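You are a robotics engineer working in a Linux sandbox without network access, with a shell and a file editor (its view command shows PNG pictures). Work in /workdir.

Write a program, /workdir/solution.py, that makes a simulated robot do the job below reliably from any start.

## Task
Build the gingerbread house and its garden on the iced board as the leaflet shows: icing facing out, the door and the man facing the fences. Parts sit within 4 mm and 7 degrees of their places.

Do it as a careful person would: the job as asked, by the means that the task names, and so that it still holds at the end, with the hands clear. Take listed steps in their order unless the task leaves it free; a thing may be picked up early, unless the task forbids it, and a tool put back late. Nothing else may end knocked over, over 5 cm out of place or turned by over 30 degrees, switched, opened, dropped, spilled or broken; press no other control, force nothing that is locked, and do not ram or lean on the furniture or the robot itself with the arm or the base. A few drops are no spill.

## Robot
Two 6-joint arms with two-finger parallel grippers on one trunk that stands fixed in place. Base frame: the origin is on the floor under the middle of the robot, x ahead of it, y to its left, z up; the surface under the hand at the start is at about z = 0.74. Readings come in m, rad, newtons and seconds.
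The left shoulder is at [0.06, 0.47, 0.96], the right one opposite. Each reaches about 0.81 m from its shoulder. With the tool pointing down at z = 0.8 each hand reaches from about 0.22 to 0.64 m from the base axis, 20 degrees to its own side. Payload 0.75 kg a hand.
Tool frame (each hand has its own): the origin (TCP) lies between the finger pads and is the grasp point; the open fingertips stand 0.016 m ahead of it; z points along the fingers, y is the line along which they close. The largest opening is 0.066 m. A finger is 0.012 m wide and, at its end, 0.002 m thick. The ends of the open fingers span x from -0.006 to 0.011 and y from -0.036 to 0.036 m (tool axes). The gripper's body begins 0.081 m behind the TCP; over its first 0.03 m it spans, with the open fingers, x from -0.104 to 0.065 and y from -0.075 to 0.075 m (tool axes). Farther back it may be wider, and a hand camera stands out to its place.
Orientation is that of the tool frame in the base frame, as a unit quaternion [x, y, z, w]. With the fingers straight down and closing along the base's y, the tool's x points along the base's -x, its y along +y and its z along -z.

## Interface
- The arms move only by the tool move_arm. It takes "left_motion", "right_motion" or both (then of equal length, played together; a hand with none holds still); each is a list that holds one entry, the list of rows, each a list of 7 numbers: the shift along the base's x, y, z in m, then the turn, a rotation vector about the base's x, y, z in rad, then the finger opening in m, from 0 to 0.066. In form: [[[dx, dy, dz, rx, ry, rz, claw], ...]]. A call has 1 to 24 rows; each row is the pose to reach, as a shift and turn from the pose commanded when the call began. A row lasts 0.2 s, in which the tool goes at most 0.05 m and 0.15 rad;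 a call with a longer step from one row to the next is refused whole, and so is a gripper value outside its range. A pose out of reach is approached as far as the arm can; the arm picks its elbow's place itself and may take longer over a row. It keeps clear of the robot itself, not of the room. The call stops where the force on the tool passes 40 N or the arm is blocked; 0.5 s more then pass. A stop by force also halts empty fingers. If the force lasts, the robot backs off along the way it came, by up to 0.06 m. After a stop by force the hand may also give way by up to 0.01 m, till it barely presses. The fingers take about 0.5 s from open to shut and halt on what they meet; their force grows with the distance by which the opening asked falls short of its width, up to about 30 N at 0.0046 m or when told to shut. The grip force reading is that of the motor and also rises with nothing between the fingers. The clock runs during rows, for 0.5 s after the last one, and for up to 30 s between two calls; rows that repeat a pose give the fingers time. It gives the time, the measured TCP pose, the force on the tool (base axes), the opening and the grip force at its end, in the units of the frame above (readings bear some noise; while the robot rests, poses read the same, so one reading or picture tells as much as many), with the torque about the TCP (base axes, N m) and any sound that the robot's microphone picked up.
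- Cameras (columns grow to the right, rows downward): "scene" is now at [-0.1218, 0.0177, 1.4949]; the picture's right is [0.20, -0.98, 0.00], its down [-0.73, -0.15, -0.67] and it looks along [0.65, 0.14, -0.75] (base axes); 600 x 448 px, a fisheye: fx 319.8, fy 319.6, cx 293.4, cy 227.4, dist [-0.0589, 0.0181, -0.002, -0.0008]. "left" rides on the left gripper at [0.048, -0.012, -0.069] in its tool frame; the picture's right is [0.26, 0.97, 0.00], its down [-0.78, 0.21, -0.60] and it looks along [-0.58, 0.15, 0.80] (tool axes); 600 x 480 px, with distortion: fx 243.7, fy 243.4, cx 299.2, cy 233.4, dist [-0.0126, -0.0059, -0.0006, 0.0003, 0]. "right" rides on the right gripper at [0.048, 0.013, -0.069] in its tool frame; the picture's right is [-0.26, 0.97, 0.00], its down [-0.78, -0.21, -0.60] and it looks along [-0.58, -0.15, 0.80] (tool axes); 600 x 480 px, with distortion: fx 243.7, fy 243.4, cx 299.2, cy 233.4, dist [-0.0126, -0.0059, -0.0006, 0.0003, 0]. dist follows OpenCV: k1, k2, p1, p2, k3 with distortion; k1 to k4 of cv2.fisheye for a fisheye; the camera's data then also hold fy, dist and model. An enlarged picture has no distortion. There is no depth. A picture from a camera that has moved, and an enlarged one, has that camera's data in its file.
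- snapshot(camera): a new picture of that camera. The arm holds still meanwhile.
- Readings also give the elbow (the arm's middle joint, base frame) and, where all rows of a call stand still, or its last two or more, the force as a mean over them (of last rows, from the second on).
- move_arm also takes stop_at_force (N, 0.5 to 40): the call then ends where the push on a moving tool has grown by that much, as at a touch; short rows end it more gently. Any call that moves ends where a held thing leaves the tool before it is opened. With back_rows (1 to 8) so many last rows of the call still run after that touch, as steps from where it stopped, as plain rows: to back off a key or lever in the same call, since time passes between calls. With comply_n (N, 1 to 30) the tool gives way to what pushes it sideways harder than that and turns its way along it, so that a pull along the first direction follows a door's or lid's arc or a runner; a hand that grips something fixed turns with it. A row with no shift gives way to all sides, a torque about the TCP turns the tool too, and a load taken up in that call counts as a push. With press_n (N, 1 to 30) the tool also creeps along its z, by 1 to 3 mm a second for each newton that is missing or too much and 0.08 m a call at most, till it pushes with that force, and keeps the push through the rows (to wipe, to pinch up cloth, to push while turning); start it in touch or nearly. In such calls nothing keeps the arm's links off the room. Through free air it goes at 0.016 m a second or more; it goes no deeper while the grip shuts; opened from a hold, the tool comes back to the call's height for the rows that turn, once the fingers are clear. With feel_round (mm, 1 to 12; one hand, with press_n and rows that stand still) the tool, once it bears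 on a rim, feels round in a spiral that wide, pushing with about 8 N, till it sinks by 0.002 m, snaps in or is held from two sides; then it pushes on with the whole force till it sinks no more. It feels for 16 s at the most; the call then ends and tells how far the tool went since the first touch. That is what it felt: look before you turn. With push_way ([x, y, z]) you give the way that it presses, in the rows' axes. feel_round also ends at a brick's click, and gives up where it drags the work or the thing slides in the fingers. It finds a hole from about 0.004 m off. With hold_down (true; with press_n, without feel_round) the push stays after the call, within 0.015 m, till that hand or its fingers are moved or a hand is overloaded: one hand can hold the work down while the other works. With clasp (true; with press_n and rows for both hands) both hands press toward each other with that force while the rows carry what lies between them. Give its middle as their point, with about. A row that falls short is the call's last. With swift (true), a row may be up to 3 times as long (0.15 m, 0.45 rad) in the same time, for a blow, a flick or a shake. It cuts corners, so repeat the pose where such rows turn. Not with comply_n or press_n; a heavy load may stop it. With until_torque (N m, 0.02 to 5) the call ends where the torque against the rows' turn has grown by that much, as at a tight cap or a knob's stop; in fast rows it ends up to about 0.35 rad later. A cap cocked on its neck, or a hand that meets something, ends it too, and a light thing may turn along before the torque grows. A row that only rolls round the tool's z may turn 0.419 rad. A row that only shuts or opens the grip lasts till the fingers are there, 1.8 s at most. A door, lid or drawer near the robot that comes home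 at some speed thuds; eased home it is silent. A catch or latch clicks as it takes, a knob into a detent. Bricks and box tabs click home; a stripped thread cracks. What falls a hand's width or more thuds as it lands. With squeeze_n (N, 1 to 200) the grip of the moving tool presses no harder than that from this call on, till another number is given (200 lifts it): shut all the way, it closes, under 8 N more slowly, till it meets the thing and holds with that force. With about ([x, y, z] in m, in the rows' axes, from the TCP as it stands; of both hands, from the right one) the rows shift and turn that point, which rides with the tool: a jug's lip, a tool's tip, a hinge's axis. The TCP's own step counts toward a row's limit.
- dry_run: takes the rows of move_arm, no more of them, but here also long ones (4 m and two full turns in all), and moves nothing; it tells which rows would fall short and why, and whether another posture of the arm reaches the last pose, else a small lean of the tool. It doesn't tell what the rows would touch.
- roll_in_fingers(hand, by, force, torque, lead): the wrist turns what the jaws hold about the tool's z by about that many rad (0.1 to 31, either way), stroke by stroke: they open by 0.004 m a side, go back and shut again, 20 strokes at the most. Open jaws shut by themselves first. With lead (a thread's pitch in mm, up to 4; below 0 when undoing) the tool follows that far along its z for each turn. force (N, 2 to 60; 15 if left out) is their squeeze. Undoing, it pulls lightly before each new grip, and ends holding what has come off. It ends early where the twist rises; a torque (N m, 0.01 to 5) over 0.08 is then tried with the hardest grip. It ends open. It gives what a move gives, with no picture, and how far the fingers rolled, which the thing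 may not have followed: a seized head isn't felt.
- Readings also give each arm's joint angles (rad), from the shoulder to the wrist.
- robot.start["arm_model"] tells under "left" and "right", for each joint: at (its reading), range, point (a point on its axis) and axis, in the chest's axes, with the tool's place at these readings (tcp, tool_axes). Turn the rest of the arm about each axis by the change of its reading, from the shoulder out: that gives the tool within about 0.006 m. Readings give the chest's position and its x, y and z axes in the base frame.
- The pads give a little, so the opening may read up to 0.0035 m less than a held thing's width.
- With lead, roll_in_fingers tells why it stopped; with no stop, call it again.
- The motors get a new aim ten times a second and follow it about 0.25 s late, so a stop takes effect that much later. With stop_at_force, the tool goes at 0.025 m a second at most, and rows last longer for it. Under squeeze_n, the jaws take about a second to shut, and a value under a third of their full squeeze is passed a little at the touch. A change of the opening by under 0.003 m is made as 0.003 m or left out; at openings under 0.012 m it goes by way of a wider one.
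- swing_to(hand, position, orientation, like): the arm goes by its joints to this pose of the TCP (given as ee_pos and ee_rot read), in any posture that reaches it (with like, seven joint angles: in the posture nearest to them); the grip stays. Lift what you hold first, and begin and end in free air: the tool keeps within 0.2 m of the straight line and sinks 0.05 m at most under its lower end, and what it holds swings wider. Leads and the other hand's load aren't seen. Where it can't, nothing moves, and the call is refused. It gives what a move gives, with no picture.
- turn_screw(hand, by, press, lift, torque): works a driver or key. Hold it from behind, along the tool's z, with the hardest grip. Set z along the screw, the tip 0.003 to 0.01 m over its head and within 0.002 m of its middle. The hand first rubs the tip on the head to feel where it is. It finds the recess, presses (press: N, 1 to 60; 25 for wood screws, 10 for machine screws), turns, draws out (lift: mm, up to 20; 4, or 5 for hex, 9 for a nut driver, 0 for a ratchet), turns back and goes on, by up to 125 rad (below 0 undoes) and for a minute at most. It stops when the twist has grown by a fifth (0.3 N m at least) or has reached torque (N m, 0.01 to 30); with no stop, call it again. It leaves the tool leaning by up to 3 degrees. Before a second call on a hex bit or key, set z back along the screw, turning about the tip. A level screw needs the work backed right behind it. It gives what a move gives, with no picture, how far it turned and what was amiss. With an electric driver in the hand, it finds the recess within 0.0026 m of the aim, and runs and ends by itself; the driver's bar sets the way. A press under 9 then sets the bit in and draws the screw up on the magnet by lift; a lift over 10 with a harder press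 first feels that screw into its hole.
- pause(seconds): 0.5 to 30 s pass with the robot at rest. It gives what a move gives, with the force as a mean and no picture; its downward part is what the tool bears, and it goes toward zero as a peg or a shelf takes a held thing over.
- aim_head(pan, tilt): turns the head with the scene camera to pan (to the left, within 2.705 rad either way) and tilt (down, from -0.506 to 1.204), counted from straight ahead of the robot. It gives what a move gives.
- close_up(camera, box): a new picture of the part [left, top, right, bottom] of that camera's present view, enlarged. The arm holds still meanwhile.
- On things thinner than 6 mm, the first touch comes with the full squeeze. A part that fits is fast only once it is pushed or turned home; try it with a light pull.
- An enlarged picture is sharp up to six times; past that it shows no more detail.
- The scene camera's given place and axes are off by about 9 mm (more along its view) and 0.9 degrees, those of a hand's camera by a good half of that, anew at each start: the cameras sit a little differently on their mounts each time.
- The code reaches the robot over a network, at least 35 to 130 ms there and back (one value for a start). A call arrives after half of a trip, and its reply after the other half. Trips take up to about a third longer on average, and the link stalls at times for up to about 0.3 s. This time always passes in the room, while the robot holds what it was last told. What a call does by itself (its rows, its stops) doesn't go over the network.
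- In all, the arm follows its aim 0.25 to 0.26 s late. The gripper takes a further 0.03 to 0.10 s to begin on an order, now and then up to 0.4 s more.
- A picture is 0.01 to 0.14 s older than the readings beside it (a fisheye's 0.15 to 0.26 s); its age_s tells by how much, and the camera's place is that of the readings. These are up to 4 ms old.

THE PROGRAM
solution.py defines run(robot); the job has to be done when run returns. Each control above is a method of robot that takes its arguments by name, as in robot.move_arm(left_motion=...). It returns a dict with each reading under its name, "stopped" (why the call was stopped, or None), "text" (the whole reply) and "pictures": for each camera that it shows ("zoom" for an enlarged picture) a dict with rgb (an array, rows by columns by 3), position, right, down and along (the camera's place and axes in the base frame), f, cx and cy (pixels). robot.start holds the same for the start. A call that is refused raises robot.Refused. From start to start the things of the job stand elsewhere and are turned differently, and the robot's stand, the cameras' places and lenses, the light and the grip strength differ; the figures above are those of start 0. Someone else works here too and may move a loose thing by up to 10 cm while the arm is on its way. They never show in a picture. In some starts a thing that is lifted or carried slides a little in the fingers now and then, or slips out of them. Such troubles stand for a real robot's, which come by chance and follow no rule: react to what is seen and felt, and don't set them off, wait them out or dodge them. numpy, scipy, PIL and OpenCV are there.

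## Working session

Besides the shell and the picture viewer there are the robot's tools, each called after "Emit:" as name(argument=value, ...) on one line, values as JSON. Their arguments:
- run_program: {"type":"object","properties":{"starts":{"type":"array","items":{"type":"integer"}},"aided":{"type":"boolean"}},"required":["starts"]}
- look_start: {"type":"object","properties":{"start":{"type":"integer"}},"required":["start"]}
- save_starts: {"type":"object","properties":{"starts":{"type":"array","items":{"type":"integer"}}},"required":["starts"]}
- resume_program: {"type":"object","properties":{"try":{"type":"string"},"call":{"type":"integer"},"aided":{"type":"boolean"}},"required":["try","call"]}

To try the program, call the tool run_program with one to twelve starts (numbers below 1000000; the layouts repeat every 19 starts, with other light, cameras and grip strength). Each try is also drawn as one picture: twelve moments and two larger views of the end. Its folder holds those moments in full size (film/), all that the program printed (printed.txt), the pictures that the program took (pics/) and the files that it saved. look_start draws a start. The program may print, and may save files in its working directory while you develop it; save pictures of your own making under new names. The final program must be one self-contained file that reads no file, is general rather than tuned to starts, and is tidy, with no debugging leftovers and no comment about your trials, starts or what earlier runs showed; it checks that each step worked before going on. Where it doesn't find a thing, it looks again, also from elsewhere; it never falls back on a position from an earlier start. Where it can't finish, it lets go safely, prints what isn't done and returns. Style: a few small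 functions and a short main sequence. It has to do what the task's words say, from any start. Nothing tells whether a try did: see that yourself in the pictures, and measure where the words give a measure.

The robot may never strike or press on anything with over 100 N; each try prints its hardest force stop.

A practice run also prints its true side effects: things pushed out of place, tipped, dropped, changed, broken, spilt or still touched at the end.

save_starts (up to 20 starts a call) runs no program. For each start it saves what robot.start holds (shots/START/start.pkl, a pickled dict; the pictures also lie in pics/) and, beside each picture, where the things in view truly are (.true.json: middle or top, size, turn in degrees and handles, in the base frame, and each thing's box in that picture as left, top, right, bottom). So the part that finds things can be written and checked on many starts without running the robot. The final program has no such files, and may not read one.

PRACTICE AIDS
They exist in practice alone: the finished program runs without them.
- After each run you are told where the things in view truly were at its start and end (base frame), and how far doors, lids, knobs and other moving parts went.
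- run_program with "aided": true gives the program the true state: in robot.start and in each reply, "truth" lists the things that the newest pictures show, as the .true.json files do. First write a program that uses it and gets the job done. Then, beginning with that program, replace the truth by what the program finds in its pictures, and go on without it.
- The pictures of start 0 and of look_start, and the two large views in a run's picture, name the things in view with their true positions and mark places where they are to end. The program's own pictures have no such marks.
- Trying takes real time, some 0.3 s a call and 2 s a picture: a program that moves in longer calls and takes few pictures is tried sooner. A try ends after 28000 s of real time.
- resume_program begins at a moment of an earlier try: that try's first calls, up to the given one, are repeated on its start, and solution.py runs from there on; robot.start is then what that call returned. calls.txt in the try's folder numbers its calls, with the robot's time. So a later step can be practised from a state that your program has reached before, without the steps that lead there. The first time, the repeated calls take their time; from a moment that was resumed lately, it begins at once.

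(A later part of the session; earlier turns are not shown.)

```bash
cd /workdir && cat src/c_eye.py
```

```text
# ---------------------------------------------------------------- matching solids to a picture

GRAIN = 0.5 * MM  # the models are no finer than this, however near a camera comes
Match = namedtuple('Match', 'twist information pull share count size length')


def tint(colours):
    """Hue and saturation in two numbers that hardly change with shade, and the brightness."""
    c = np.asarray(colours, np.float32) + np.float32(12)
    total = c[..., 0] + c[..., 1] + c[..., 2]
    return (c[..., 0] - c[..., 1]) / total, (c[..., 1] - c[..., 2]) / total, total


def alike(seen, colours):
    """How well colours match, from 0 to 1."""
    (a, b, light), (a0, b0, light0) = tint(seen), tint(colours)
    variance = np.maximum(0.06 ** 2, 0.27 ** 2 * (a0 ** 2 + b0 ** 2))
    return np.exp(-((a - a0) ** 2 + (b - b0) ** 2) / (2 * variance) - np.log(light / light0) ** 2 / (2 * 0.4 ** 2))


def tint_miss(seen, own, other):
    """How ill colours fit one side of an edge, where they may be mixed with some of the other side's."""
    (a, b, _), (a0, b0, _), (a1, b1, _) = tint(seen), tint(own[:, None]), tint((0.6 * own + 0.4 * other)[:, None])
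    da, db = a1 - a0, b1 - b0
    t = np.clip(((a - a0) * da + (b - b0) * db) / (da * da + db * db + 1e-6), -0.3, 1)
    return ((a - a0 - t * da) ** 2 + (b - b0 - t * db) ** 2) / (2 * 0.07 ** 2)


def without_stripes(colours):
    """Makes red count as white."""
    red = np.clip(colours @ np.float32([1, -3, 2]), 0, np.maximum(colours[..., 0] - colours[..., 1], 0))
    return colours + red[..., None] * np.float32([0, 1, 1])


def render(solids, eye, rays):
    """The depth, the shaded colour and the plain colour that solids (solid, pose) give along rays from the eye."""
    depth, shade, paint = np.full(len(rays), 9.0), np.ones(len(rays)), np.tile(np.array(WALL, float), (len(rays), 1))
    for solid, T in solids:
        d, normal, colour = solid.cast(apply(inv(T), eye), rays @ T[:3, :3])
        hit = d < depth
        depth[hit], shade[hit], paint[hit] = d[hit], 0.65 + 0.7 * (normal[hit] @ T[2, :3]).clip(-0.2, 0.5), colour[hit]
    return depth, shade[:, None] * paint, paint


class View:
    """An undistorted picture. T is the camera's pose; solids (owner: solid, pose) is what is expected in it."""

    def __init__(self, picture, camera, arms):
        self.camera, self.T, self.solids = camera, camera.T, {}
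        self.postures = [(arm, arm.q, arm.gap) for arm in arms]
        self.f, self.c = picture['f'], np.array([picture['cx'], picture['cy']])
        self.image = picture['rgb'].astype(np.float32)
        self.size = np.array(self.image.shape[1::-1])
        self.blurred, self.gain = {}, np.ones(3)

    def grid(self, step):
        return np.stack(np.meshgrid(*(np.arange(0.0, n, step) for n in self.size)), -1)

    def project(self, points):
        return points[..., :2] / np.maximum(points[..., 2:], 1e-3) * self.f + self.c

    def rays(self, pixels):
        return np.concatenate([(pixels - self.c) / self.f, np.ones((*pixels.shape[:-1], 1))], -1) @ self.T[:3, :3].T

    def ground(self, pixels, height=0.0):
        """The points at this height over the table that show at these pixels."""
        rays = self.rays(pixels)
        return self.T[:3, 3] + rays * (TABLE + height - self.T[2, 3]) / np.minimum(rays[..., 2:], -0.05)

    def read(self, pixels, blur):
        """The picture's colours at these pixels, free of the camera's colour cast."""
        if blur not in self.blurred:
            self.blurred[blur] = cv2.GaussianBlur(self.image, (0, 0), blur)
        found = cv2.remap(self.blurred[blur], pixels.astype(np.float32), None, cv2.INTER_LINEAR,
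                          borderMode=cv2.BORDER_REPLICATE)
        return found / self.gain.astype(np.float32)

    def expect(self, pixels):
        layers = render(self.solids.values(), self.T[:3, 3], self.rays(pixels.reshape(-1, 2)))
        return [layer.reshape(pixels.shape[:-1] + layer.shape[1:]) for layer in layers]

    def balance(self):
        """Finds the camera's brightness and colour cast from the things that fill this and its earlier pictures."""
        pixels = self.grid(16)
        (depth, colour, _), seen = self.expect(pixels), self.read(pixels, 1.5) * self.gain
        ratio = np.log((seen + 1) / (colour + 1))[(depth < 9) & (colour.max(-1) > 70) & (seen.max(-1) > 55)]
        if len(ratio) > 50:
            self.camera.gains.append(np.exp(np.median(ratio - ratio[:, 1:2], 0) + np.median(ratio[:, 1])))
        self.gain = np.median(self.camera.gains[-9:], 0)


class Outline:
    """Marks on the edges that a thing shows at the pose T: their pixels and normals, the colours on both sides,
    and how they move with a twist of the thing, in the camera's frame (drift) and in the picture (flow)."""

    def __init__(self, view, thing, T, most):
        self.view, self.kind = view, thing.kind
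        solid = view.solids[thing][0]
        view.solids[thing] = solid, T
        local = inv(view.T) @ T
        ends = solid.lines(inv(local)[:3, 3])
        a, b = (apply(local, solid.corners[ends[:, k]]) for k in (0, 1))
        length = norm(b - a) * view.f / np.maximum(np.minimum(a[:, 2], b[:, 2]), 0.05)
        total = np.cumsum(length)
        run = np.arange(1, total[-1], spacing := max(3.0, total[-1] / 6000))
        edge = np.searchsorted(total, run)
        points = b[edge] + ((total[edge] - run) / length[edge])[:, None] * (a - b)[edge]
        pixels = view.project(points)
        normals = unit(view.project(points + 1e-3 * (b - a)[edge]) - pixels)[:, ::-1] * (1, -1)
        normals *= np.maximum(1, GRAIN * view.f / points[:, 2:].clip(0.05))
        keep = np.flatnonzero((points[:, 2] > 0.02) & np.all((pixels > 4) & (pixels < view.size - 5), 1))
        keep = keep[::(stride := len(keep) // (4 * most) + 1)]
        keep = keep[view.expect(pixels[keep])[0] > points[keep, 2] - 0.4 * MM]
        across = np.array([[-1], [1]]) * normals[keep, None]
        depths, sides, paints = view.expect(pixels[keep, None] + 0.8 * across)
        crowded = norm(view.expect(pixels[keep, None] + 2.2 * across)[2] - paints).max(1) > 35
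        if len(keep):  # where the background isn't as expected, it is taken as it is seen
            seen = view.read(pixels[keep, None] + 5 * across, 1.5)
            strange = (depths > points[keep, 2:] + 15 * MM) & (np.maximum(alike(seen, sides), alike(seen, sides[:, ::-1])) < 0.3)
            sides[strange] = paints[strange] = seen[strange]
        pale = (np.ptp(paints, axis=2) < 30).all(1) & (paints.min((1, 2)) > 100) & (self.kind in LOLLIES)
        strong = np.flatnonzero(((norm(sides[:, 1] - sides[:, 0]) > 35) | pale) & ~crowded)
        self.length = spacing * stride * points[keep[strong], 2].sum() / view.f
        strong = strong[np.linspace(0, len(strong) - 1, min(most, len(strong))).astype(int)]
        self.pixels, self.normals, self.sides = pixels[keep[strong]], normals[keep[strong]], sides[strong]
        loose = self.kind is not None and not self.kind.steady  # beside a part's outline, either side may be in shadow
        shadows = np.where(loose & (np.ptp(depths[strong], axis=1) > MM)[:, None, None], [(1, 1), (0.4, 1), (1, 0.4)], 1)
        self.wanted = np.diff(shadows[..., None] * self.sides[:, None], axis=2)[:, :, 0].astype(np.float32)
        self.pale = pale[strong, None]  # a white stick may show lighter or darker than a pale ground
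        self.trust = np.where(norm(paints[strong, 1] - paints[strong, 0]) > 35, 1, 0.3)  # shade alone is a poor guide
        self.span = norm(self.normals) * points[keep[strong], 2] / view.f
        self.points = apply(inv(local), points[keep[strong]])
        self.move(T)

    def move(self, T):
        local = inv(self.view.T) @ T
        self.seen = p = apply(local, self.points)
        self.pixels = self.view.project(p)
        shift = np.broadcast_to(local[:3, :3], (len(p), 3, 3))
        self.drift = np.concatenate([shift, np.cross(self.points[:, None], shift)], 2)
        self.flow = (self.drift[:, :2] - p[:, :2, None] / p[:, 2:, None] * self.drift[:, 2:]) * self.view.f / p[:, 2:, None]

    def likeness(self, pixels, blur):
        """For each mark (rows) at each of its trial pixels (columns): the step in colour, and its worth from 0 to 1."""
        seen = [self.view.read(pixels + s * (1.0 + blur) * self.normals[:, None], blur) for s in (-1, 1)]
        if self.kind is CANDY:
            seen = [without_stripes(colours) for colours in seen]
        step = ((seen[1] - seen[0]) @ unit(self.wanted).astype(np.float32).swapaxes(1, 2)).max(2)
        if self.pale.any():
            step = np.where(self.pale, norm(seen[1] - seen[0]), step)
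        miss = sum(tint_miss(seen[k], self.sides[:, k], self.sides[:, 1 - k]) for k in (0, 1)) if self.kind else 0
        return step, np.clip(step / np.where(self.pale, 35, 0.45 * norm(self.wanted[:, :1])), 0, 1) * np.exp(-miss)

    def edges(self, reach):
        """Each mark's three likeliest edges along its normal: their offsets, in lengths of the normal, and their worth."""
        t = np.arange(-reach - 1, reach + 2.0)
        step, worth = self.likeness(self.pixels[:, None] + t[:, None] * self.normals[:, None], 0.6)
        left, mid, right = step[:, :-2], step[:, 1:-1], step[:, 2:]
        worth = np.where((mid > left) & (mid >= right) & (mid > 9), worth[:, 1:-1], 0)
        offsets = t[1:-1] + np.clip(0.5 * (left - right) / np.minimum(left - 2 * mid + right, -1e-6), -0.5, 0.5)
        order = np.argsort(-worth, axis=1)[:, :3]
        return np.take_along_axis(offsets, order, 1), np.take_along_axis(worth, order, 1)


def rough_fit(outline, prior):
    """Slides an outline over the picture as far as the prior allows, coarse to fine; returns the best twist."""
    root = np.linalg.cholesky(prior)
    _, sizes, modes = np.linalg.svd((outline.flow @ root).reshape(-1, 6) / np.sqrt(len(outline.flow)), full_matrices=False)
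    moves = (outline.drift @ root @ modes.T).transpose(0, 2, 1).astype(np.float32)

    def value_of(trials, blur):
        pixels = outline.view.project(outline.seen[:, None].astype(np.float32) + trials.astype(np.float32) @ moves)
        return outline.trust @ outline.likeness(pixels, blur)[1] * (1 - 0.012 * (trials ** 2).sum(1))

    def search(start, free, reach, blur):
        steps = [np.arange(-(n := int(min(reach, 3.3 * s) / (1.3 * blur))), n + 1) * 1.3 * blur / s if k in free else [0]
                 for k, s in enumerate(sizes + 1e-9)]
        trials = start + np.array(list(itertools.product(*steps)))
        trials = trials[norm(trials) < max(3.6, norm(start) + 0.5)]
        return trials, np.concatenate([value_of(batch, blur) for batch in np.array_split(trials, len(trials) // 2000 + 1)])

    coarse = int(np.clip(sizes[0] / 5, 1, 8))
    trials, worth = search(np.zeros(6), (0, 1, 2) if sizes[2] > 1.5 * coarse else (0, 1), 30 * coarse, coarse)
    rivals = []
    while len(rivals) < 4 and (worth.max() > 0 or not rivals):
        best = trials[worth.argmax()] if rivals else np.zeros(6)
        worth[norm((trials - best) * sizes) < 3 * coarse] = 0
        for blur in sorted({coarse, (coarse + 1) // 2, (coarse + 3) // 4, 1}, reverse=True):
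            for free in (0, 1, 2), (3, 4, 5), (0, 1, 2):
                near, value = search(best, free, 4 * blur, blur)
                best = near[value.argmax()]
        rivals.append((value.max(), tuple(best)))
    return root @ modes.T @ max(rivals)[1]


def fit(view, thing, T, prior):
    """Fits a thing to the picture, from the pose T on. The match holds the twist from there, the information about
    it and its pull, the share of the marks that were found, their number, and the outline's size in pixels.
    A seventh unknown is how far the blur shifts all edges toward their darker sides."""
    outline, stiffness = Outline(view, thing, T, 160), block_diag(inv(prior), 1 / 0.6 ** 2)
    x = rough = np.r_[rough_fit(outline, prior) if len(outline.points) >= 15 else np.zeros(6), 0]
    for reach, widths in (8, (4, 3, 2, 1.5)), (4, (1.5, 1, 0.8)), (3, (0.8, 0.7)):
        if reach > 3:
            outline = Outline(view, thing, T @ nudge(x[:6]), 450)
        if len(outline.points) < 15:
            return Match(x[:6], np.zeros((6, 6)), np.zeros(6), 0.0, len(outline.points), 0.0, 0.0)
        outline.move(T @ nudge(x[:6]))
        lengths, darker = norm(outline.normals)[:, None], np.tanh((outline.sides[:, 0] - outline.sides[:, 1]).sum(1) / 150)
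        J = np.c_[np.einsum('ij,ijk->ik', outline.normals / lengths, outline.flow), darker] / lengths
        offsets, worth = outline.edges(reach)
        offsets, change = offsets - x[6] * J[:, 6:], np.zeros(7)
        say = outline.trust / np.maximum(1, outline.trust.sum() * (1 / 70 + (0.3 * GRAIN / outline.span) ** 2))
        for width in np.repeat(widths, 2):
            miss = offsets - (J @ change)[:, None]
            weight = worth / (1 + (miss / width) ** 2) ** 2
            pick = np.arange(len(J)), weight.argmax(1)
            weighted = J.T * weight[pick] * say / max(1, width) ** 2
            information = weighted @ J
            change = np.linalg.solve(information + stiffness, weighted @ offsets[pick] - stiffness @ (x - rough))
        pull = weighted @ offsets[pick] + information @ x
        x = np.r_[twist_of(nudge(x[:6]) @ nudge(change[:6])), x[6] + change[6]]
    drop = np.c_[np.eye(6), -information[:6, 6] / (information + stiffness)[6, 6]]
    found = (np.abs(miss[pick]) < 1.3) & (worth[pick] > 0.15)
    return Match(x[:6], drop @ information[:, :6], drop @ pull, np.average(found, weights=outline.trust), len(found),
                 norm(outline.pixels.std(0)), outline.length)


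class Search:
    """Seeks a group of solids (solid, pose within the group) among the colours that nothing known explains."""

    def __init__(self, view, group, step):
        self.view, self.group, self.step, pixels = view, group, step, view.grid(step)
        self.radius = max(solid.radius for solid, _ in group)
        self.palette = 0.9 * np.unique(np.vstack([solid.colours for solid, _ in group]), axis=0)
        self.depth, expected, _ = view.expect(pixels)
        seen, leaflets = view.read(pixels, 0.4 * step), [item for item in view.solids.values() if item[0] is LEAFLET.look]
        printed = render(leaflets, view.T[:3, 3], view.rays(pixels).reshape(-1, 3))[0].reshape(self.depth.shape)
        usual = np.where(printed <= self.depth.clip(max=8), 1, alike(seen, expected))
        if any(solid is CANDY.look for solid, _ in group):
            seen = without_stripes(seen)
        self.gains = alike(seen[..., None, :], self.palette) - usual[..., None]

    def cells(self, points):
        """The rows and columns of the grid in which points show, and whether they do."""
        local = apply(inv(self.view.T), points)
        index = (self.view.project(local) / self.step).round().astype(int)
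        inside = index.clip(0, np.array(self.depth.shape[::-1]) - 1)
        u, v = inside[..., 0], inside[..., 1]
        return v, u, (u == index[..., 0]) & (v == index[..., 1]) & (self.depth[v, u] > local[..., 2] - 25 * MM)

    def explains(self, T, shifts, n):
        """How much the group explains at the pose T with each of these shifts: in all, and of what shows of it.
        It is sampled by n x n rays."""
        eye, middle = self.view.T[:3, 3], apply(T @ self.group[0][1], self.group[0][0].centre)
        across = np.linspace(-1.1, 1.1, n) * self.radius
        offsets = np.stack(np.meshgrid(across, across), -1).reshape(-1, 2) @ axes(middle - eye, self.view.T[:3, 1])[:, :2].T
        rays = middle - eye + offsets
        depth, colour, _ = render([(solid, T @ local) for solid, local in self.group], eye, rays)
        v, u, shown = self.cells((eye + rays * depth[:, None])[depth < 9] + shifts[:, None])
        gain = (self.gains[v, u, alike(colour[depth < 9, None], self.palette).argmax(1)] * shown).sum(1)
        return gain, gain / (shown.sum(1) + 3)

    def covers(self, poses):
        """How much a lone solid explains at each of many poses, as a share of its surface."""
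        points, normals, colours = self.group[0][0].skin
        sights = apply(inv(poses), self.view.T[None, :3, 3]) - points
        distances = norm(sights)
        areas = np.einsum('ijk,jk->ij', sights, normals).clip(0) * distances.mean() ** 2 / distances ** 3
        v, u, shown = self.cells(apply(poses, points))
        return (self.gains[v, u, alike(colours[:, None], self.palette).argmax(1)] * shown * areas).mean(1)

    def blobs(self):
        """Points on the table and on what stands on it that show a lone solid's main colours, the likeliest first."""
        shares = np.bincount(alike(self.group[0][0].skin[2][:, None], self.palette).argmax(1), minlength=len(self.palette))
        points = self.view.T[:3, 3] + self.view.rays(self.view.grid(self.step)) * (self.depth[..., None] - 8 * MM)
        gains = (self.gains.clip(0) @ shares / shares.max()) * (self.depth < 9) * (np.abs(points[..., 2] - TABLE) < 0.17)
        hints = cv2.GaussianBlur(gains, (0, 0), 0.25 * self.radius * self.view.f / self.depth.clip(max=1).mean() / self.step)
        while hints.max() > 0.1:
            yield (spot := points.reshape(-1, 3)[hints.argmax()])
            hints[norm(np.cross(points - spot, unit(spot - self.view.T[:3, 3]))) < 1.3 * self.radius] = 0

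    def spots(self, table):
        """The likeliest spots on the table for a group that stands level."""
        spots = table_spots(table, self.radius / 6)
        v, u, shown = self.cells(spots + 10 * MM * Z)
        blur = 0.4 * self.radius * self.view.f / norm(spots.mean(0) - self.view.T[:3, 3]) / self.step
        hints = [cv2.GaussianBlur(gain.clip(0.2), (0, 0), blur)[v, u] * shown for gain in self.gains.transpose(2, 0, 1)]
        spots = spots[np.unique([np.argsort(-hint)[:500] for hint in hints])]
        middle = spots.mean(0)
        gain = np.max([self.explains(pose(middle) @ S, spots - middle, 26)[0] for S in SPINS], 0)
        while gain.max() > 2:
            yield (spot := spots[gain.argmax()])
            gain[norm(spots - spot) < 0.8 * self.radius] = 0

    def poses(self, spot):
        """The likeliest poses near a spot for a group that stands level."""
        def best(poses, reach, n):
            shifts = np.stack(np.meshgrid(*[np.linspace(-reach, reach, n) * self.radius] * 2, [0]), -1).reshape(-1, 3)
            found = [(T, *self.explains(T, shifts, 40)) for T in poses]
            return sorted(((gain[k], share[k], pose(shifts[k]) @ T) for T, gain, share in found for k in [gain.argmax()]),
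                          key=lambda item: -item[0])

        fine = [best(T @ turn(2, np.arange(-9, 10, 3) * DEG), 0.12, 9)[0] for *_, T in best(pose(spot) @ SPINS, 0.6, 13)[:5]]
        fine.sort(key=lambda item: -item[0])
        return [T for gain, share, T in fine[:3] if gain > 0.8 * fine[0][0] and share > 0.22]


def likely_poses(searches, kind, spot):
    """The poses near a spot, turned in any way, in which a part best explains several views."""
    def scatter(poses, count, mm, degrees):
        moves = np.tile(HERE, (len(poses), count, 1, 1))
        moves[..., :3, 3] = chance.normal(0, mm * MM, (len(poses), count, 3))
        moves[..., :3, :3] = Rotation.from_rotvec(chance.normal(0, degrees * DEG, (len(poses) * count, 3))).as_matrix().reshape(-1, count, 3, 3)
        moves[:, 0] = HERE
        trials = (poses[:, None] @ middle @ moves @ inv(middle)).reshape(-1, 4, 4)
        trials[:, 2, 3] += (TABLE - 3 * MM - apply(trials, kind.core.points)[..., 2].min(1)).clip(0)
        return trials, sum(search.covers(trials) for search in searches)

    chance, middle, size = np.random.default_rng(0), pose(kind.look.skin[0].mean(0)), kind.look.radius / MM
    for mm in 0.6 * size, 0.25 * size, 0.1 * size:
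        poses, worth = scatter((pose(spot) @ inv(middle))[None], 3000, mm, 180)
        poses = poses[np.argsort(-worth)[:40]]
        spot = (poses @ middle)[:, :3, 3].mean(0)
    for scale in 0.8 ** np.arange(10):
        poses[-3:] = [poses[0] @ middle @ turn(axis, np.pi) @ inv(middle) for axis in range(3)]
        trials, worth = scatter(poses, 50, 0.12 * size * scale, 14 * scale)
        best = worth.reshape(-1, 50).argmax(1) + 50 * np.arange(len(poses))
        poses, worth = trials[best[np.argsort(-worth[best])]], np.sort(worth[best])[::-1]
    found = []
    for T in poses[worth > max(0.8 * worth[0], 0.04)]:
        if all(angle_between(kind, T, other) > 20 * DEG for other in found):
            found.append(T)
    return found[:5]


def angle_between(kind, A, B):
    """The least angle between two poses of a part."""
    offsets = inv(A @ kind.turns) @ B
    return np.arccos((offsets[:, 2, 2] if kind.round else (np.trace(offsets, axis1=1, axis2=2) - 2) / 2).max().clip(-1, 1))


def table_spots(table, spacing, margin=0.0):
    """A grid of spots on the table's top that lie `margin` inside its edge."""
    grid = [np.arange(table.low[0, k] + 0.3 * spacing, table.high[0, k], spacing) for k in (0, 1)]
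    spots, sides = np.stack(np.meshgrid(*grid, [TABLE]), -1).reshape(-1, 3), table.planes[np.abs(table.planes[:, 2]) < 0.5]
    return spots[(spots @ sides[:, :3].T + sides[:, 3]).max(1) < -margin]
```

```bash
cd /workdir && cat src/d_arm.py src/e_world.py
```

```text
# ---------------------------------------------------------------- what the robot believes

class Belief:
    """A Kalman filter over the errors of all frames."""

    def __init__(self):
        self.frames, self.P = [], np.zeros((0, 0))

    def between(self, camera, thing):
        """How the errors twist a thing as the camera sees it, and that twist's covariance."""
        H = adjoint(inv(thing.T)) @ (thing.jacobian() - camera.jacobian())
        return H, H @ self.P @ H.T

    def update(self, H, information, pull, final):
        gain = self.P @ H.T @ inv(np.eye(6) + information @ H @ self.P @ H.T)
        for frame in self.frames:
            frame.correct(gain[frame.index] @ pull)
        if final:
            self.P = self.P - gain @ information @ H @ self.P
            self.P = (self.P + self.P.T) / 2


class Frame:
    """A pose that is estimated in its parent's frame. doubt is the covariance of its error, a twist in its own
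    axes; slack is that of what may happen to it unseen, and leeway what the pictures since the last move leave of that."""

    def __init__(self, belief, parent=None, local=HERE, doubt=0, kind=None):
        self.belief, self.kind, self.index = belief, kind, slice(len(belief.P), len(belief.P) + 6)
        belief.frames.append(self)
        belief.P = np.pad(belief.P, (0, 6))
        self.put(parent, local, doubt)
        self.known = kind is None

    def put(self, parent, local, doubt, slack=np.zeros((6, 6))):
        self.parent, self.local, self.slack, self.leeway, self.known = parent, local, slack, slack, True
        self.belief.P[self.index] = self.belief.P[:, self.index] = 0
        self.belief.P[self.index, self.index] = doubt

    @property
    def T(self):
        return self.parent.T @ self.local if self.parent else self.local

    def twists(self):
        return adjoint(self.T)

    def jacobian(self):
        J = self.parent.jacobian() if self.parent else np.zeros((6, len(self.belief.P)))
        J[:, self.index] = self.twists()
        return J

    def correct(self, change):
        self.local = self.local @ nudge(change)

    def fade(self, keep, doubt):
        """Forgets a part of the error that was found, which is new each time."""
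        P = self.belief.P
        P[self.index] *= keep
        P[:, self.index] *= keep
        P[self.index, self.index] += (1 - keep ** 2) * doubt
        self.local = nudge(keep * twist_of(self.local))


# ---------------------------------------------------------------- the arms

AXES = 2, 1, 1, 2, 1, 2
LINKS = at(), at(), at(60, 0, 300), at(z=300), at(), at()
WRIST = at(z=199.7)
MASSES = ((0.79, 1, at(20, 0, 200)), (0.32, 2, at(z=105)), (0.41, 2, at(z=250)), (0.115, 4, at(z=47)), (0.75, 5, at(-12, 0, 100)))
LOWER, UPPER = np.array([-3, -1.7, 0.5, -2.6, 0.25, -2.95]), np.array([3, 1.2, 2.8, 2.6, 2.1, 2.95])
LEVERS = np.array([0.7, 0.7, 0.5, 0.25, 0.25, 0.15])  # about how far each joint moves the hand, a radian
PLAY = np.array([0.13, 0.24, 0.15, 0.08, 0.13, 0.12]) * DEG  # how far friction lets an unloaded joint trail its aim
DROOP = np.array([0, 0.146, 0.126, 0.65, 0.32, 0.66]) * DEG  # how far each joint yields, a newton metre
WOBBLE = spread(0.8, 0.45, at(z=-150))  # the part of the hand's error that changes with the posture
WIDE, SQUEEZE = 66, 5  # mm and N; a harder grip dents the biscuits


def camera_pose(picture):
    return pose(picture['position'], axes(picture['along'], picture['down']))


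def strain(q):
    """How near joint angles are to their limits; infinite beyond them."""
    room = np.minimum(q - LOWER, UPPER - q)
    return np.where((room > 0).all(-1), 2 * (np.clip(1 - room / 0.5, 0, 1) ** 2).sum(-1), np.inf)


class Arm(Frame):
    """The tool's frame as the joint angles q give it; its errors are those of the joints' readings."""

    def __init__(self, robot, belief, name, side):
        base = Frame(belief, None, HERE, spread(3, (0.3, 0.3, 0.4), at(450, 0, 800)))
        super().__init__(belief, base, HERE, np.diag(np.array([1.5, 0.7, 0.7, 3, 2, 4]) * DEG) ** 2)
        self.robot, self.name, self.side, self.offsets, self.way = robot, name, side, np.zeros(6), np.zeros(6)
        self.shoulder, self.signs = at(60, 470 * side, 960), np.array([-side, 1, 1, -side, 1, -side])
        self.note(robot.start)
        self.hand = Frame(belief, self, HERE, WOBBLE)
        self.camera = Frame(belief, self.hand, inv(self.local) @ camera_pose(robot.start['pictures'][name]), spread((3.5, 3.5, 5.5), 0.5))
        self.camera.name, self.camera.gains = name, [np.ones(3)]
        self.palm, self.lens = palm(side)
        self.aim, self.claw = self.rest(self.q)[0], min(self.gap, WIDE)
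        self.other, self.load, self.pinch, self.tried = None, None, None, []
        self.home = self.angles(pose((0.22, 0.62 * side, 1.08), axes(-Z, Y)))

    def chain(self, q):
        """The frames of the six joints and of the tool."""
        frames = [self.shoulder]
        for k in range(6):
            frames.append(frames[-1] @ LINKS[k] @ turn(AXES[k], self.signs[k] * q[..., k]))
        return frames[1:] + [frames[-1] @ WRIST]

    def angles(self, T):
        """The joint angles that put the tool at T; not numbers where it is out of reach."""
        x, y, z = np.moveaxis((inv(self.shoulder) @ T @ inv(WRIST))[..., :3, 3], -1, 0)
        upper, fore, kink = np.hypot(0.06, 0.3), 0.3, np.arctan2(0.06, 0.3)
        cosine = (x * x + y * y + z * z - upper ** 2 - fore ** 2) / (2 * upper * fore)
        bend, heading = np.arccos(np.where(np.abs(cosine) <= 1, cosine, np.nan)), np.arctan2(y, x)
        lean = np.arctan2(np.hypot(x, y), z) - np.arctan2(fore * np.sin(bend), upper + fore * np.cos(bend))
        M = turn(1, -lean - bend) @ turn(2, -heading) @ T
        return self.signs * np.stack([heading, lean - kink, bend + kink, np.arctan2(M[..., 1, 2], M[..., 0, 2]),
                                      np.arccos(M[..., 2, 2].clip(-1, 1)), np.arctan2(M[..., 2, 1], -M[..., 2, 0])], -1)

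    def solve(self, T):
        """The readings of the joints with which the hand is truly at T."""
        return self.angles(inv(self.parent.T) @ T @ inv(self.hand.local)) - self.offsets

    def true_chain(self, q):
        return [self.parent.T @ T for T in self.chain(q + self.offsets)]

    def pivots(self, frames):
        """A point on each joint's axis, and that axis."""
        return np.array([T[:3, 3] for T in frames[:6]]), np.array([s * T[:3, k] for T, k, s in zip(frames, AXES, self.signs)])

    def twists(self):
        points, ways = self.pivots(self.true_chain(self.q))
        return np.vstack([np.cross(points, ways).T, ways.T])

    def correct(self, change):
        self.offsets = self.offsets + change
        self.local = self.chain(self.q + self.offsets)[-1]

    def rest(self, q):
        """The aim with which their weight alone would leave the joints at q, and how far friction lets them trail it."""
        frames = self.chain(q)
        points, ways = self.pivots(frames)
        droop = DROOP * sum((np.cross((frames[k] @ centre)[:3, 3] - points, -9.81 * mass * Z) * ways).sum(1) * (np.arange(6) <= k)
                            for mass, k, centre in MASSES)
        return q - droop, PLAY + 0.5 * np.abs(droop)

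    def bodies(self, q, gap):
        """The arm's solids with their poses at these joint angles; the fingers come first."""
        frames = self.true_chain(q)
        hand = frames[6] @ self.hand.local
        return [(fingers(round(gap)), hand), (self.lens, hand), (self.palm, hand), (FOREARM, frames[2]), (UPPER_ARM, frames[1])]

    def note(self, reply):
        read = pose(reply[self.name + '_ee_pos'], Rotation.from_quat(reply[self.name + '_ee_rot']).as_matrix())
        joints = np.delete(reply[self.name + '_joint angles'], 2)
        q = self.angles(read)
        self.q, self.gap = q if np.abs(q - joints).max() < 0.05 else joints, reply[self.name + '_finger_gap'] / MM
        self.correct(0)

    def play(self, aims, touching, **options):
        """Sends rows that aim at these joint angles. In free air, where the joints stop tells what they truly aim at."""
        before, start = self.q, self.chain(self.aim)[-1]
        rows = [[*map(float, step_between(start, T)), float(self.claw * MM)] for T in self.chain(aims)[-1]]
        reply = self.robot.move_arm(**{self.name + '_motion': [rows]}, **options)
        self.note(reply)
        self.other.note(reply)
        (free, play), moved, self.aim = self.rest(self.q), self.q - before, aims[-1]
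        for frame in self.belief.frames:
            frame.leeway = frame.slack
        self.hand.fade(np.exp(-(np.abs(moved) @ LEVERS / 0.4) ** 2), WOBBLE)
        if reply['stopped']:
            self.aim = free
            raise Trouble(f'the {self.name} arm stopped: {reply["stopped"]}')
        if not touching:
            seen = np.where(np.abs(moved) > 1 * DEG, free + play * np.sign(self.way), np.clip(self.aim, free - play, free + play))
            self.aim = self.aim + 0.3 * np.clip(seen - self.aim, -0.7 * DEG, 0.7 * DEG)

    def drive(self, path, pause, touching=False):
        """Goes through these joint angles, one a row, aiming past them by what friction and weight take away.
        The first rows only take up the joints' play."""
        steps, aims = np.diff([self.q, *path], axis=0), []
        for q, step in zip([self.q] * pause + list(path), [steps[0]] * pause + list(steps)):
            free, play = self.rest(q)
            self.way = np.where(np.abs(step) * LEVERS * len(path) > 0.25 * MM, np.sign(step), self.way)
            aims.append(free + play * self.way)
        for chunk in np.array_split(aims, (len(aims) + 23) // 24):
            self.play(chunk, touching or len(aims) > 24)

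    def sweep(self, goal):
        """Moves by the joints, slowing down toward the end."""
        path = np.linspace(self.q, goal, 200)
        tool = self.chain(path)[-1]
        rows = np.cumsum([max(norm(s[:3]) / 0.034, norm(s[3:]) / 0.11) for s in map(step_between, tool, tool[1:])])
        n = int(rows[-1] + 0.8) + 1
        shares = np.cumsum([*[1] * (n - 1), 0.3])
        self.drive(path[1:][np.searchsorted(rows, shares / shares[-1] * rows[-1]).clip(max=198)], 1)

    def glide(self, T, pace, touching=False, sway=np.zeros((2, 3))):
        """Moves the hand in a straight line, by `pace` mm a row. On its way it circles on the two half-axes of `sway`."""
        start = self.hand.T
        step = step_between(start, T)
        n = int(max(norm(step[:3]), 0.2 * norm(step[3:])) / (pace * MM)) + 1
        path = self.solve(np.array([pose(min(1, k / 2, (n - k) / 2) * np.array([np.cos(k), np.sin(k)]) @ sway) @ blend(start, T, k / n)
                                    for k in range(1, n + 1)]))
        if not np.abs(np.diff([self.q, *path], axis=0)).max() < 0.5 or path[:, 2].min() < 0.4:
            raise Trouble(f'the {self.name} arm can\'t reach')
        self.drive(path, 2, touching)

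    def settle(self, T, frame, within, tries=3):
        """Glides to T through free air, and corrects till the hand misses it by no more than `within`:
        mm along the axes of the frame, and degrees."""
        def miss():
            error = twist_of(inv(frame) @ self.hand.T @ inv(T) @ frame)
            return np.abs(np.r_[error[:3] / MM, norm(error[3:]) / DEG] / within).max()

        for _ in range(tries):
            if miss() > 1:
                self.glide(T, 6)
        if miss() > 3:
            raise Trouble(f'something holds the {self.name} hand back')

    def grip(self, gap):
        self.claw = gap
        self.play(self.aim[None], True, squeeze_n=SQUEEZE)


# ---------------------------------------------------------------- looking and finding

GROUND = Solid([(box(100, 1300, -1100, 1100, 700, TABLE / MM - 1), CLOTH)])
WINDOW_SIZE = spread(5, 6)  # how far off a pose may be that was found by its colours


class World:
    def __init__(self, robot):
        self.robot, self.belief, self.table = robot, Belief(), GROUND
        self.arms = Arm(robot, self.belief, 'left', 1), Arm(robot, self.belief, 'right', -1)
        self.arms[1].other, self.arms[0].other = self.arms
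        self.scene = Frame(self.belief)
        self.scene.name, self.scene.gains, self.lenses = 'scene', [np.ones(3)], robot.start['pictures']
        self.things = []
        self.board, self.leaflet = self.add(BOARD), self.add(LEAFLET)
        self.stands = [self.add(kind) for kind in STANDS]
        for stand in self.stands:
            for kind, local in STANDS[stand.kind]:
                lay(self.add(kind), stand, local, 0.4)
        self.loose = [self.add(kind) for kind in LOOSE]

    def add(self, kind):
        self.things.append(Frame(self.belief, kind=kind))
        return self.things[-1]

    def present(self):
        """The things whose places are known."""
        return [thing for thing in self.things if thing.known and (thing.parent is None or thing.parent.known)]

    def carried_by(self, thing):
        return [other for other in self.things if other.parent is thing and other.known]

    def holder(self, part):
        return next((arm for arm in self.arms if arm.load is part), None)

    def obstacles(self, *but, arms=()):
        things = [(thing.kind.core, thing.T) for thing in self.present() if thing not in but]
        return [(GROUND, HERE), (TRUNK, HERE), *things, *(body for arm in arms for body in arm.bodies(arm.q, arm.gap))]

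    def stage(self, view):
        """Tells a view where its camera and all things are believed to be."""
        view.T, view.solids = view.camera.T, {thing: (thing.kind.look, thing.T) for thing in self.present()}
        view.solids.update(table=(self.table, HERE), trunk=(TRUNK, HERE))
        for arm, q, gap in view.postures:
            bodies = arm.bodies(q, gap)
            view.solids.update({(arm, k): body for k, body in enumerate(bodies[:1] if view.camera is arm.camera else bodies)})
            view.solids[arm.hand] = fingers(round(gap), 1), bodies[0][1]

    def picture(self, camera, points, margin=0.0):
        """A view that is enlarged on these points and `margin` metres around them."""
        lens = self.lenses[camera.name]
        size, p = np.array(lens['rgb'].shape[1::-1]), apply(inv(camera.T), points)
        angle = np.arctan2(norm(p[:, :2]), p[:, 2]).clip(max=1.25)
        radius = angle * (1 + lens['dist'][0] * angle ** 2) if lens.get('model') == 'fisheye' else np.tan(angle)
        pixels = unit(p[:, :2]) * radius[:, None] * lens['f'] + (lens['cx'], lens['cy'])
        rim = 6 + margin * lens['f'] / norm(p).mean()
        low, high = (pixels.min(0) - rim).clip(0, size), (pixels.max(0) + rim).clip(0, size)
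        half = ((high - low) / 2).clip(max(45, (high - low).max() / 4, 0.11 * lens['f'] / norm(p).mean()), size / 2)
        middle = ((low + high) / 2).clip(half, size - half)
        reply = self.robot.close_up(camera=camera.name, box=[int(v) for v in (*(middle - half), *(middle + half))])
        view = View(reply['pictures']['zoom'], camera, self.arms)
        self.stage(view)
        view.balance()
        return view


def corners(*things):
    return np.vstack([apply(thing.T, thing.kind.core.corners) for thing in things])


def middle_of(thing):
    return apply(thing.T, thing.kind.core.centre)


def upright(thing, T):
    """The frame at the middle of a thing at T that has the base's axes, as seen from the thing."""
    return pose(thing.kind.core.corners.mean(0), T[:3, :3].T)


def lay(part, support, local, doubt):
    """Notes that a part now rests on a support, or on the table."""
    middle = upright(part, support.T @ local if support else local)
    part.put(support, local, spread(doubt, 1.5 * doubt, middle), spread(3.5 * doubt, 4.5 * doubt, middle))


def evidence(doubt, information, pull):
    """How well a prior of this covariance explains a measurement, as a logarithm."""
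    mix = np.eye(6) + information @ doubt
    return (pull @ doubt @ np.linalg.solve(mix, pull) - np.linalg.slogdet(mix)[1]) / 2


def search_room(world, view, thing, window=None, leeway=1):
    """The covariance of the twist over which a thing is sought in a view."""
    prior = world.belief.between(view.camera, thing)[1] + leeway * thing.leeway + spread(0.3, 0.2)
    return prior if window is None else inv(inv(prior) + inv(window))


def soften(view, thing, match):
    """The information and the pull of a match, less what the model's own faults take from them."""
    centre = view.solids[thing][0].centre
    sight = apply(inv(thing.T), view.T[:3, 3]) - centre
    bias = spread((0.05, 0.05, 0.15 * norm(sight) / max(match.size, 1) / MM), 0.1, pose(centre, axes(sight, (0.3, 0.9, 0.1))))
    if thing.kind and thing.kind.round:
        bias += spread(0, (0, 0, 1000))
    keep = inv(np.eye(6) + match.information @ bias)
    return keep @ match.information, keep @ match.pull


def measure(world, view, thing, window=None):
    """Matches a thing to a view and learns from it. Tells whether it is there, or None if it can't show.
    It counts as moved only where that matches clearly better."""
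    def moved(match):
        news = soften(view, thing, match)
        return evidence(doubt + thing.leeway, *news) > evidence(doubt, *news) + 2

    for last in False, True:
        world.stage(view)
        H, doubt = world.belief.between(view.camera, thing)
        match = fit(view, thing, thing.T, search_room(world, view, thing, window))
        if moved(match):
            match = max(match, fit(view, thing, thing.T, search_room(world, view, thing, window, 0)),
                        key=lambda rival: rival.share - 0.04 * moved(rival))
        if match.count < 30 or match.share < 0.5:
            return None if match.count < 60 else False
        if moved(match):
            world.belief.P[thing.index, thing.index] += thing.leeway
        centre = view.solids[thing][0].centre
        last = last or (norm(apply(nudge(match.twist), centre) - centre) < 3 * MM and norm(match.twist[3:]) < 2 * DEG)
        information, pull = soften(view, thing, match)
        world.belief.update(H, information, pull, last)
        if last:
            thing.leeway = 0.05 * thing.slack + np.linalg.solve(np.eye(6) + thing.leeway @ information, thing.leeway)
            return True


def look(world, camera, *things, around=()):
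    """Takes a picture of the last of these things and measures them all. Tells of each whether it is there."""
    doubt = world.belief.between(camera, things[-1])[1]
    margin = 12 * MM + 2 * np.sqrt(np.trace(doubt[:3, :3]))
    view = world.picture(camera, np.vstack([corners(things[-1]), *around]), margin)
    return [measure(world, view, thing) for thing in things]


def try_poses(world, view, thing, poses, put):
    """Puts a thing at the one of these poses that matches the view best; tells whether it is there."""
    def share(T):
        put(thing, T)
        world.stage(view)
        return fit(view, thing, thing.T, search_room(world, view, thing, WINDOW_SIZE)).share

    put(thing, max(poses, key=share) if len(poses) > 1 else poses[0])
    return bool(measure(world, view, thing, WINDOW_SIZE))


def put_loose(thing, T):
    doubt = ((80, 80, 0.3), (0.1, 0.1, 20)) if thing.kind.steady else (6, 8)
    thing.put(None, T, spread(*doubt, upright(thing, T)), spread((3, 3, 0), (0, 0, 3), upright(thing, T)))


def seek(world, wide, thing, tries=3):
    """Seeks a steady thing, with what it carries, in a wide view and in close-ups of the likeliest spots."""
    group = [(thing.kind.look, HERE), *((part.kind.look, part.local) for part in world.carried_by(thing))]
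    thing.known = False
    world.stage(wide)
    search = Search(wide, group, 2)
    for spot in itertools.islice(search.spots(world.table), tries):
        view = world.picture(wide.camera, spot[None], 1.5 * search.radius)
        poses = Search(view, group, 3).poses(spot)
        thing.known = bool(poses) and try_poses(world, view, thing, poses, put_loose)
        if thing.known:
            return True
    return False


def support_for(views, part, T):
    """How much of its edges' length speaks for a part's being at T."""
    for view in views:
        view.solids[part] = part.kind.look, T
    matches = [fit(view, part, T, spread(4, 6, upright(part, T))) for view in views]
    return sum((match.share - 0.6) * match.length for match in matches)


def overview(world):
    """A view of the whole table from the head; the table's outline is taken from it."""
    view = world.picture(world.scene, np.array([(0.22, y, TABLE) for y in (-0.72, 0, 0.72)] + [(0.85, 0, 1.1)]))
    pixels = view.grid(2)
    ground, seen = view.ground(pixels), view.read(pixels, 1.5) * view.gain
    middle = seen[(np.abs(ground[..., :2] - (0.55, 0)) < (0.25, 0.55)).all(-1)]
    blueness = np.log((middle[:, 2] + 20) / (middle[:, 0] + 20))
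    view.gain = np.median(middle[blueness > np.quantile(blueness, 0.6)], 0) / CLOTH
    world.scene.gains = [view.gain] * 9
    cloth = (alike(seen / view.gain, CLOTH) > 0.6) & (tint(seen / view.gain)[2] > 250)
    _, labels, sizes, _ = cv2.connectedComponentsWithStats(cv2.erode(cloth.astype(np.uint8), np.ones((3, 3))))
    top = ground[np.isin(labels, np.flatnonzero(sizes[:, 4] > 0.1 * sizes[1:, 4].max())[1:]), :2] / MM
    outline = cv2.approxPolyDP(cv2.convexHull(top.astype(np.float32)), 8, True)[:, 0]
    world.table = Solid([([(x, y, TABLE / MM - z) for x, y in outline for z in (0, 25)], CLOTH)])
    return view
```

```bash
cd /workdir && cat src/f_plan.py
```

```text
# ---------------------------------------------------------------- planning

BACK = at(z=-60)  # from a grip to where the open hand hovers before it
HAND_OVER, STOP_OVER = 5, 4  # what these cost, in the measure of strain
Grips = namedtuple('Grips', 'poses pinches gaps costs swaps')


def opening(pinch):
    return min(WIDE, round(pinch.width) + 9)


def pads(pinch):
    """Where a pinch's point lies in the tool's frame."""
    return at(finger_middle(TIP - pinch.depth), 0, TIP - pinch.depth)


@functools.cache
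def grips_of(kind):
    """The hand's poses on a part, with their pinches, openings and costs, and the cost of a hand-over between any two."""
    poses, pinches = [], []
    for pinch in kind.pinches:
        frames = [pose(np.array(pinch.point) * MM, axes(np.cross(pinch.axis, Y if pinch.axis[1] ** 2 < 0.4 else X), s * pinch.axis))
                  for s in ((1,) if kind.round else (1, -1))]
        for lean in (0, 5, -5) if kind in (DOOR, WINDOW) and pinch.axis is Y and pinch.point[2] > 50 else (0,):
            hands = np.vstack([T @ turn(1, np.arange(0, 360, 7.5 if kind.round else 15) * DEG) @ turn(0, lean * DEG) @ inv(pads(pinch)) for T in frames])
            free = np.all([clearance(solid, hands, [(kind.core, HERE)], 9 * MM) > 8 * MM for solid in (*palm(1), palm(-1)[1])], 0)
            for back, need in (0, 1), (15, 1), (35, 1), (60, 10):
                free &= clearance(fingers(opening(pinch)), hands @ at(z=-back), [(kind.core, HERE)], 11 * MM) > need * MM
            poses.append(hands[free])
            pinches += [pinch._replace(cost=pinch.cost + 0.6 * abs(lean))] * free.sum()
    poses = np.vstack(poses)
    swaps = np.min([swap_costs(S @ poses, poses) for S in kind.turns[::len(kind.turns) // 5 + 1]], 0)
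    return Grips(poses, pinches, np.array([*map(opening, pinches)]), np.array([pinch.cost for pinch in pinches]), swaps)


def swap_costs(given, taken):
    """The cost of a hand-over between any two of these poses of the hands, judged by a few balls along each hand."""
    balls = np.array([(3, 10, 7), (2, -6, 12), (0, -30, 20), (0, -58, 26), (0, -110, 60), (50, -88, 22), (-85, -118, 42)]) * MM
    a, b = (apply(poses, np.insert(balls[:, :2], 1, 0, axis=1)) for poses in (given, taken))
    room = functools.reduce(np.minimum, (cdist(a[:, i], b[:, j]) - balls[i, 2] - balls[j, 2]
                                         for i, j in itertools.product(range(len(balls)), repeat=2)))
    return np.where(room > 5 * MM, HAND_OVER + 2 * np.clip(1 - room / (20 * MM), 0, 1), np.inf)


def room_of(arm, q, gap, obstacles, within, load=None):
    """How near the arm comes to the obstacles at each of these joint angles; its bulky parts need 6 mm more."""
    (claws, hands), *bulk = arm.bodies(q, gap)
    room = clearance(claws, hands, obstacles, within)
    if load:
        room = clearance(load.kind.core, hands @ load.local, obstacles, within, room)
    for solid, poses in bulk[:3]:
        room = clearance(solid, poses, obstacles, within + 6 * MM, room + 6 * MM) - 6 * MM
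    return room


def stance_costs(arm, way, gaps, obstacles):
    """The cost of gripping or letting go at each of the hand's poses way[0], with the hover behind it and the way from it."""
    hands = way[0]
    stops = [hands, hands @ BACK, way[-1], hands @ at(z=-25), *way[1:-1]]
    q = arm.solve(np.array(stops))
    costs = np.where(np.abs(q - q[0]).max((0, 2)) < 1.2, strain(q).max(0), np.inf)
    for T in arm.tried:  # what has failed once is less likely to work
        costs += 3 * ((norm(hands[:, :3, 3] - T[:3, 3]) < 25 * MM) & (norm(hands[:, :3, :3] - T[:3, :3]).max(1) < 0.45))
    for gap in np.unique(gaps):
        worst = np.full(len(hands), np.inf)
        for k, need in enumerate([1, 6, 4] + [1] * (len(stops) - 3)):
            live = np.flatnonzero((gaps == gap) & np.isfinite(costs) & (worst > 0))
            worst[live] = np.minimum(worst[live], room_of(arm, q[k, live], gap, obstacles, (need + 7) * MM) / MM - need)
        costs += np.where(worst > 0, 3 * np.clip(1 - worst / 7, 0, 1) ** 2, np.inf)
    return costs


def grip_costs(world, part, way, arm, poses, gaps):
    """For each grip (columns) and each of the part's turns (rows): the cost of an arm's using it along the part's way."""
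    hands = way[:, None, None] @ part.kind.turns[:, None] @ poses
    costs = stance_costs(arm, hands.reshape(len(way), -1, 4, 4), np.tile(gaps, hands.shape[1]), world.obstacles(part))
    return costs.reshape(hands.shape[1:3])


def bearers(world, place):
    """The gables, if the place hangs on them."""
    on_house = place.kind in (SIDE, ROOF, CANDY) and abs(place.local[1, 3] - 35 * MM) < MM
    return [part for part in world.carried_by(world.board) if part.kind in (DOOR, WINDOW)] if on_house else []


def footing(world, place):
    """The frame in which a place is given: the board's, but a place between the gables follows them as they lean."""
    gables, shift = bearers(world, place), 0
    if len(gables) == 2:
        height = 60 * MM if place.kind is SIDE else 90 * MM
        shift = np.clip(np.mean([apply(part.local, height * Z)[1] for part in gables]) - 35 * MM, -2.5 * MM, 2.5 * MM)
    return world.board.T @ pose(shift * Y)


def free_places(world, part):
    """Places where a part can be put down for a while: the board's front yard for a roof, and spots on the table."""
    yard = clearance(ROOF.core, (world.board.T @ YARD.local)[None], world.obstacles(part, world.board), 0.01)
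    yield [YARD] if part.kind is ROOF and yard > 4 * MM else []
    reach = part.kind.core.radius
    spots = np.array([pose(spot) for spot in table_spots(world.table, 0.03, 0.7 * reach + 0.01)])
    disc = Solid([(lathe(0, 0, [(reach / MM, 2), (reach / MM, 30)], 12), CLOTH)])
    spots = spots[clearance(disc, spots, world.obstacles(part)[1:], 0.02) > 10 * MM]
    ease = [np.abs(norm(spots[:, :2, 3] - arm.shoulder[:2, 3]) - 0.42) for arm in world.arms]
    best = {cost.argmin() for cost in (*ease, np.maximum(*ease))} if len(spots) else ()
    for rest in part.kind.rests:
        yield [straight(part.kind, inv(world.board.T) @ spots[k] @ S @ rest, 5) for k in best for S in SPINS[:12:3]]


def costs_to_go(world, part, goals, stops):
    """For each arm and grip: what it costs to get the part from there to one of the goals. Also the stops, each
    with the cost of going on from it."""
    def stances(place):
        way = footing(world, place) @ place.way
        return np.array([grip_costs(world, part, way, arm, grips.poses, grips.gaps).min(0) for arm in world.arms])

    grips = grips_of(part.kind)
    final, between = np.min([stances(goal) + goal.cost for goal in goals], 0), [stances(stop) for stop in stops]
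    value = final + grips.costs
    for _ in range(2):
        stops = [stop._replace(cost=STOP_OVER + (costs + value).min()) for stop, costs in zip(stops, between)]
        handed = (grips.swaps + value[::-1, None]).min(2)
        value = grips.costs + np.min([final, handed, *(costs + stop.cost for costs, stop in zip(between, stops))], 0)
    return value, stops


def meeting(world, part, giver, grip):
    """The giver's joint angles for handing the part to the other arm in this grip, or None."""
    taker, grips = giver.other, grips_of(part.kind)
    given, best = inv(part.local), (np.inf, None)
    obstacles = world.obstacles(part)
    for S in part.kind.turns[::len(part.kind.turns) // 12 + 1]:
        taken = S @ grips.poses[grip]
        hands = np.array([part.local @ taken @ at(z=-back) for back in (0, 20, 40, 60)])
        own = [(solid, HERE) for solid in (fingers(opening(giver.pinch)), giver.lens, giver.palm)]
        if min(clearance(solid, hands, own, 0.01).min() for solid in (fingers(grips.gaps[grip]), taker.lens, taker.palm)) < 3 * MM:
            continue
        across = given[:3, 2] - taken[:3, 2]
        frame = pose(part.kind.core.centre, axes(across, given[:3, 2] + taken[:3, 2] + 0.1 * given[:3, 0]))
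        poses = np.array([pose((x, y, z), axes(-giver.side * Y + tilt * X, X)) @ R @ inv(frame) for R in SPINS[::2]
                          for x in (0.33, 0.41) for y in (-0.06, 0, 0.06) for z in (0.93, 0.98, 1.04) for tilt in (0, 0.4, -0.4)])
        q = [arm.solve(poses @ T) for arm, T in ((giver, given), (giver, given @ BACK), (taker, taken), (taker, taken @ BACK))]
        costs = sum(map(strain, q)) + 12 * (poses @ frame)[:, 2, 3] + 0.3 * np.abs(q[0] - giver.q) @ LEVERS
        costs[~(np.maximum(np.abs(q[0] - q[1]), np.abs(q[2] - q[3])).max(1) < 1)] = np.inf
        for k in np.argsort(costs)[:60]:
            if costs[k] < best[0] and all(room_of(arm, angles[k, None], 30, obstacles, 0.03, part if angles is q[0] else None) > 0.025
                                          for arm, angles in zip((giver, giver, taker, taker), q)):
                best = costs[k], (q[0][k], taken)
    return best[1]


def route(world, arm, goal):
    """Joint angles by which an arm gets to the goal. It keeps the clearer of all things, the farther it is from both ends."""
    obstacles, ends = world.obstacles(arm.load, arms=[arm.other]), np.array([arm.q, goal])
    gap = arm.gap if arm.load else max(arm.gap, arm.claw)
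    spare = room_of(arm, ends, gap, obstacles, 0.03, arm.load)

    def free(q):
        need = (np.minimum(0.7 * spare, spare - MM) + 0.1 * np.abs(q[:, None] - ends) @ LEVERS).min(1).clip(max=0.022)
        return room_of(arm, q, gap, obstacles, 0.025, arm.load) >= need

    chance, hands = np.random.default_rng(0), arm.true_chain(ends)[-1]
    nodes = [arm.home, *arm.solve(hands @ BACK), *arm.solve(at(z=60) @ hands), *arm.solve(at(z=120) @ hands)]
    nodes += [end + (0, -up, out * up, 0, 0, 0) for end in (*ends, ends.mean(0)) for up in (0.1, 0.2, 0.35, 0.6) for out in (0, 0.7)]
    for count in 0, 15, 100:
        nodes += [chance.normal(end, (0.3, 0.3, 0.3, 0.3, 0.3, 0.2)) - (0, 0.2, 0, 0, 0, 0) for end in (*ends, ends.mean(0)) for _ in range(count)]
        q = np.array([node for node in nodes if np.isfinite(strain(node))])
        q = np.vstack([ends, q[free(q)]])
        lengths, passed = np.abs(q[:, None] - q) @ LEVERS + 0.1, set()
        for _ in range(150):
            before, path = dijkstra(lengths, indices=1, return_predecessors=True)[1], [0]
            while path[-1] >= 0:
                path.append(before[path[-1]])
            if len(path) == 2:
                break
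            for a, b in itertools.pairwise(path[:-1]):
                if (a, b) not in passed and not free(np.linspace(q[a], q[b], int(lengths[a, b] / 0.02))).all():
                    lengths[a, b] = lengths[b, a] = np.inf
                    break
                passed.add((a, b))
            else:
                return q[path[1:-1]]
    raise Trouble(f'no way for the {arm.name} arm')


def travel(world, arm, goal):
    if np.abs(goal - arm.q) @ LEVERS > 0.004:
        for q in route(world, arm, goal):
            arm.sweep(q)


def park(world, *arms):
    for arm in arms:
        if np.abs(arm.q - arm.home).max() > 0.1:
            travel(world, arm, arm.home)


def viewpoints(world, arm, target, distance, room, slopes=(45, 62, 80)):
    """Joint angles from which an arm's camera sees a point past the fingertips, the easiest first."""
    sights = [turn(2, heading) @ turn(1, (90 + slope) * DEG) @ S for heading in np.arange(0, 360, 30) * DEG
              for slope in slopes for S in SPINS[::4]]
    q = arm.solve(pose(target) @ np.array(sights) @ at(z=-distance / MM) @ turn(0, -18 * DEG) @ inv(arm.camera.local))
    q = q[strain(q) < 1.5]
    q = q[room_of(arm, q, WIDE, world.obstacles(arm.load, arms=[arm.other]), room + MM, arm.load) > room]
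    return q[np.argsort(strain(q) + 0.3 * np.abs(q - arm.q) @ LEVERS)]
```

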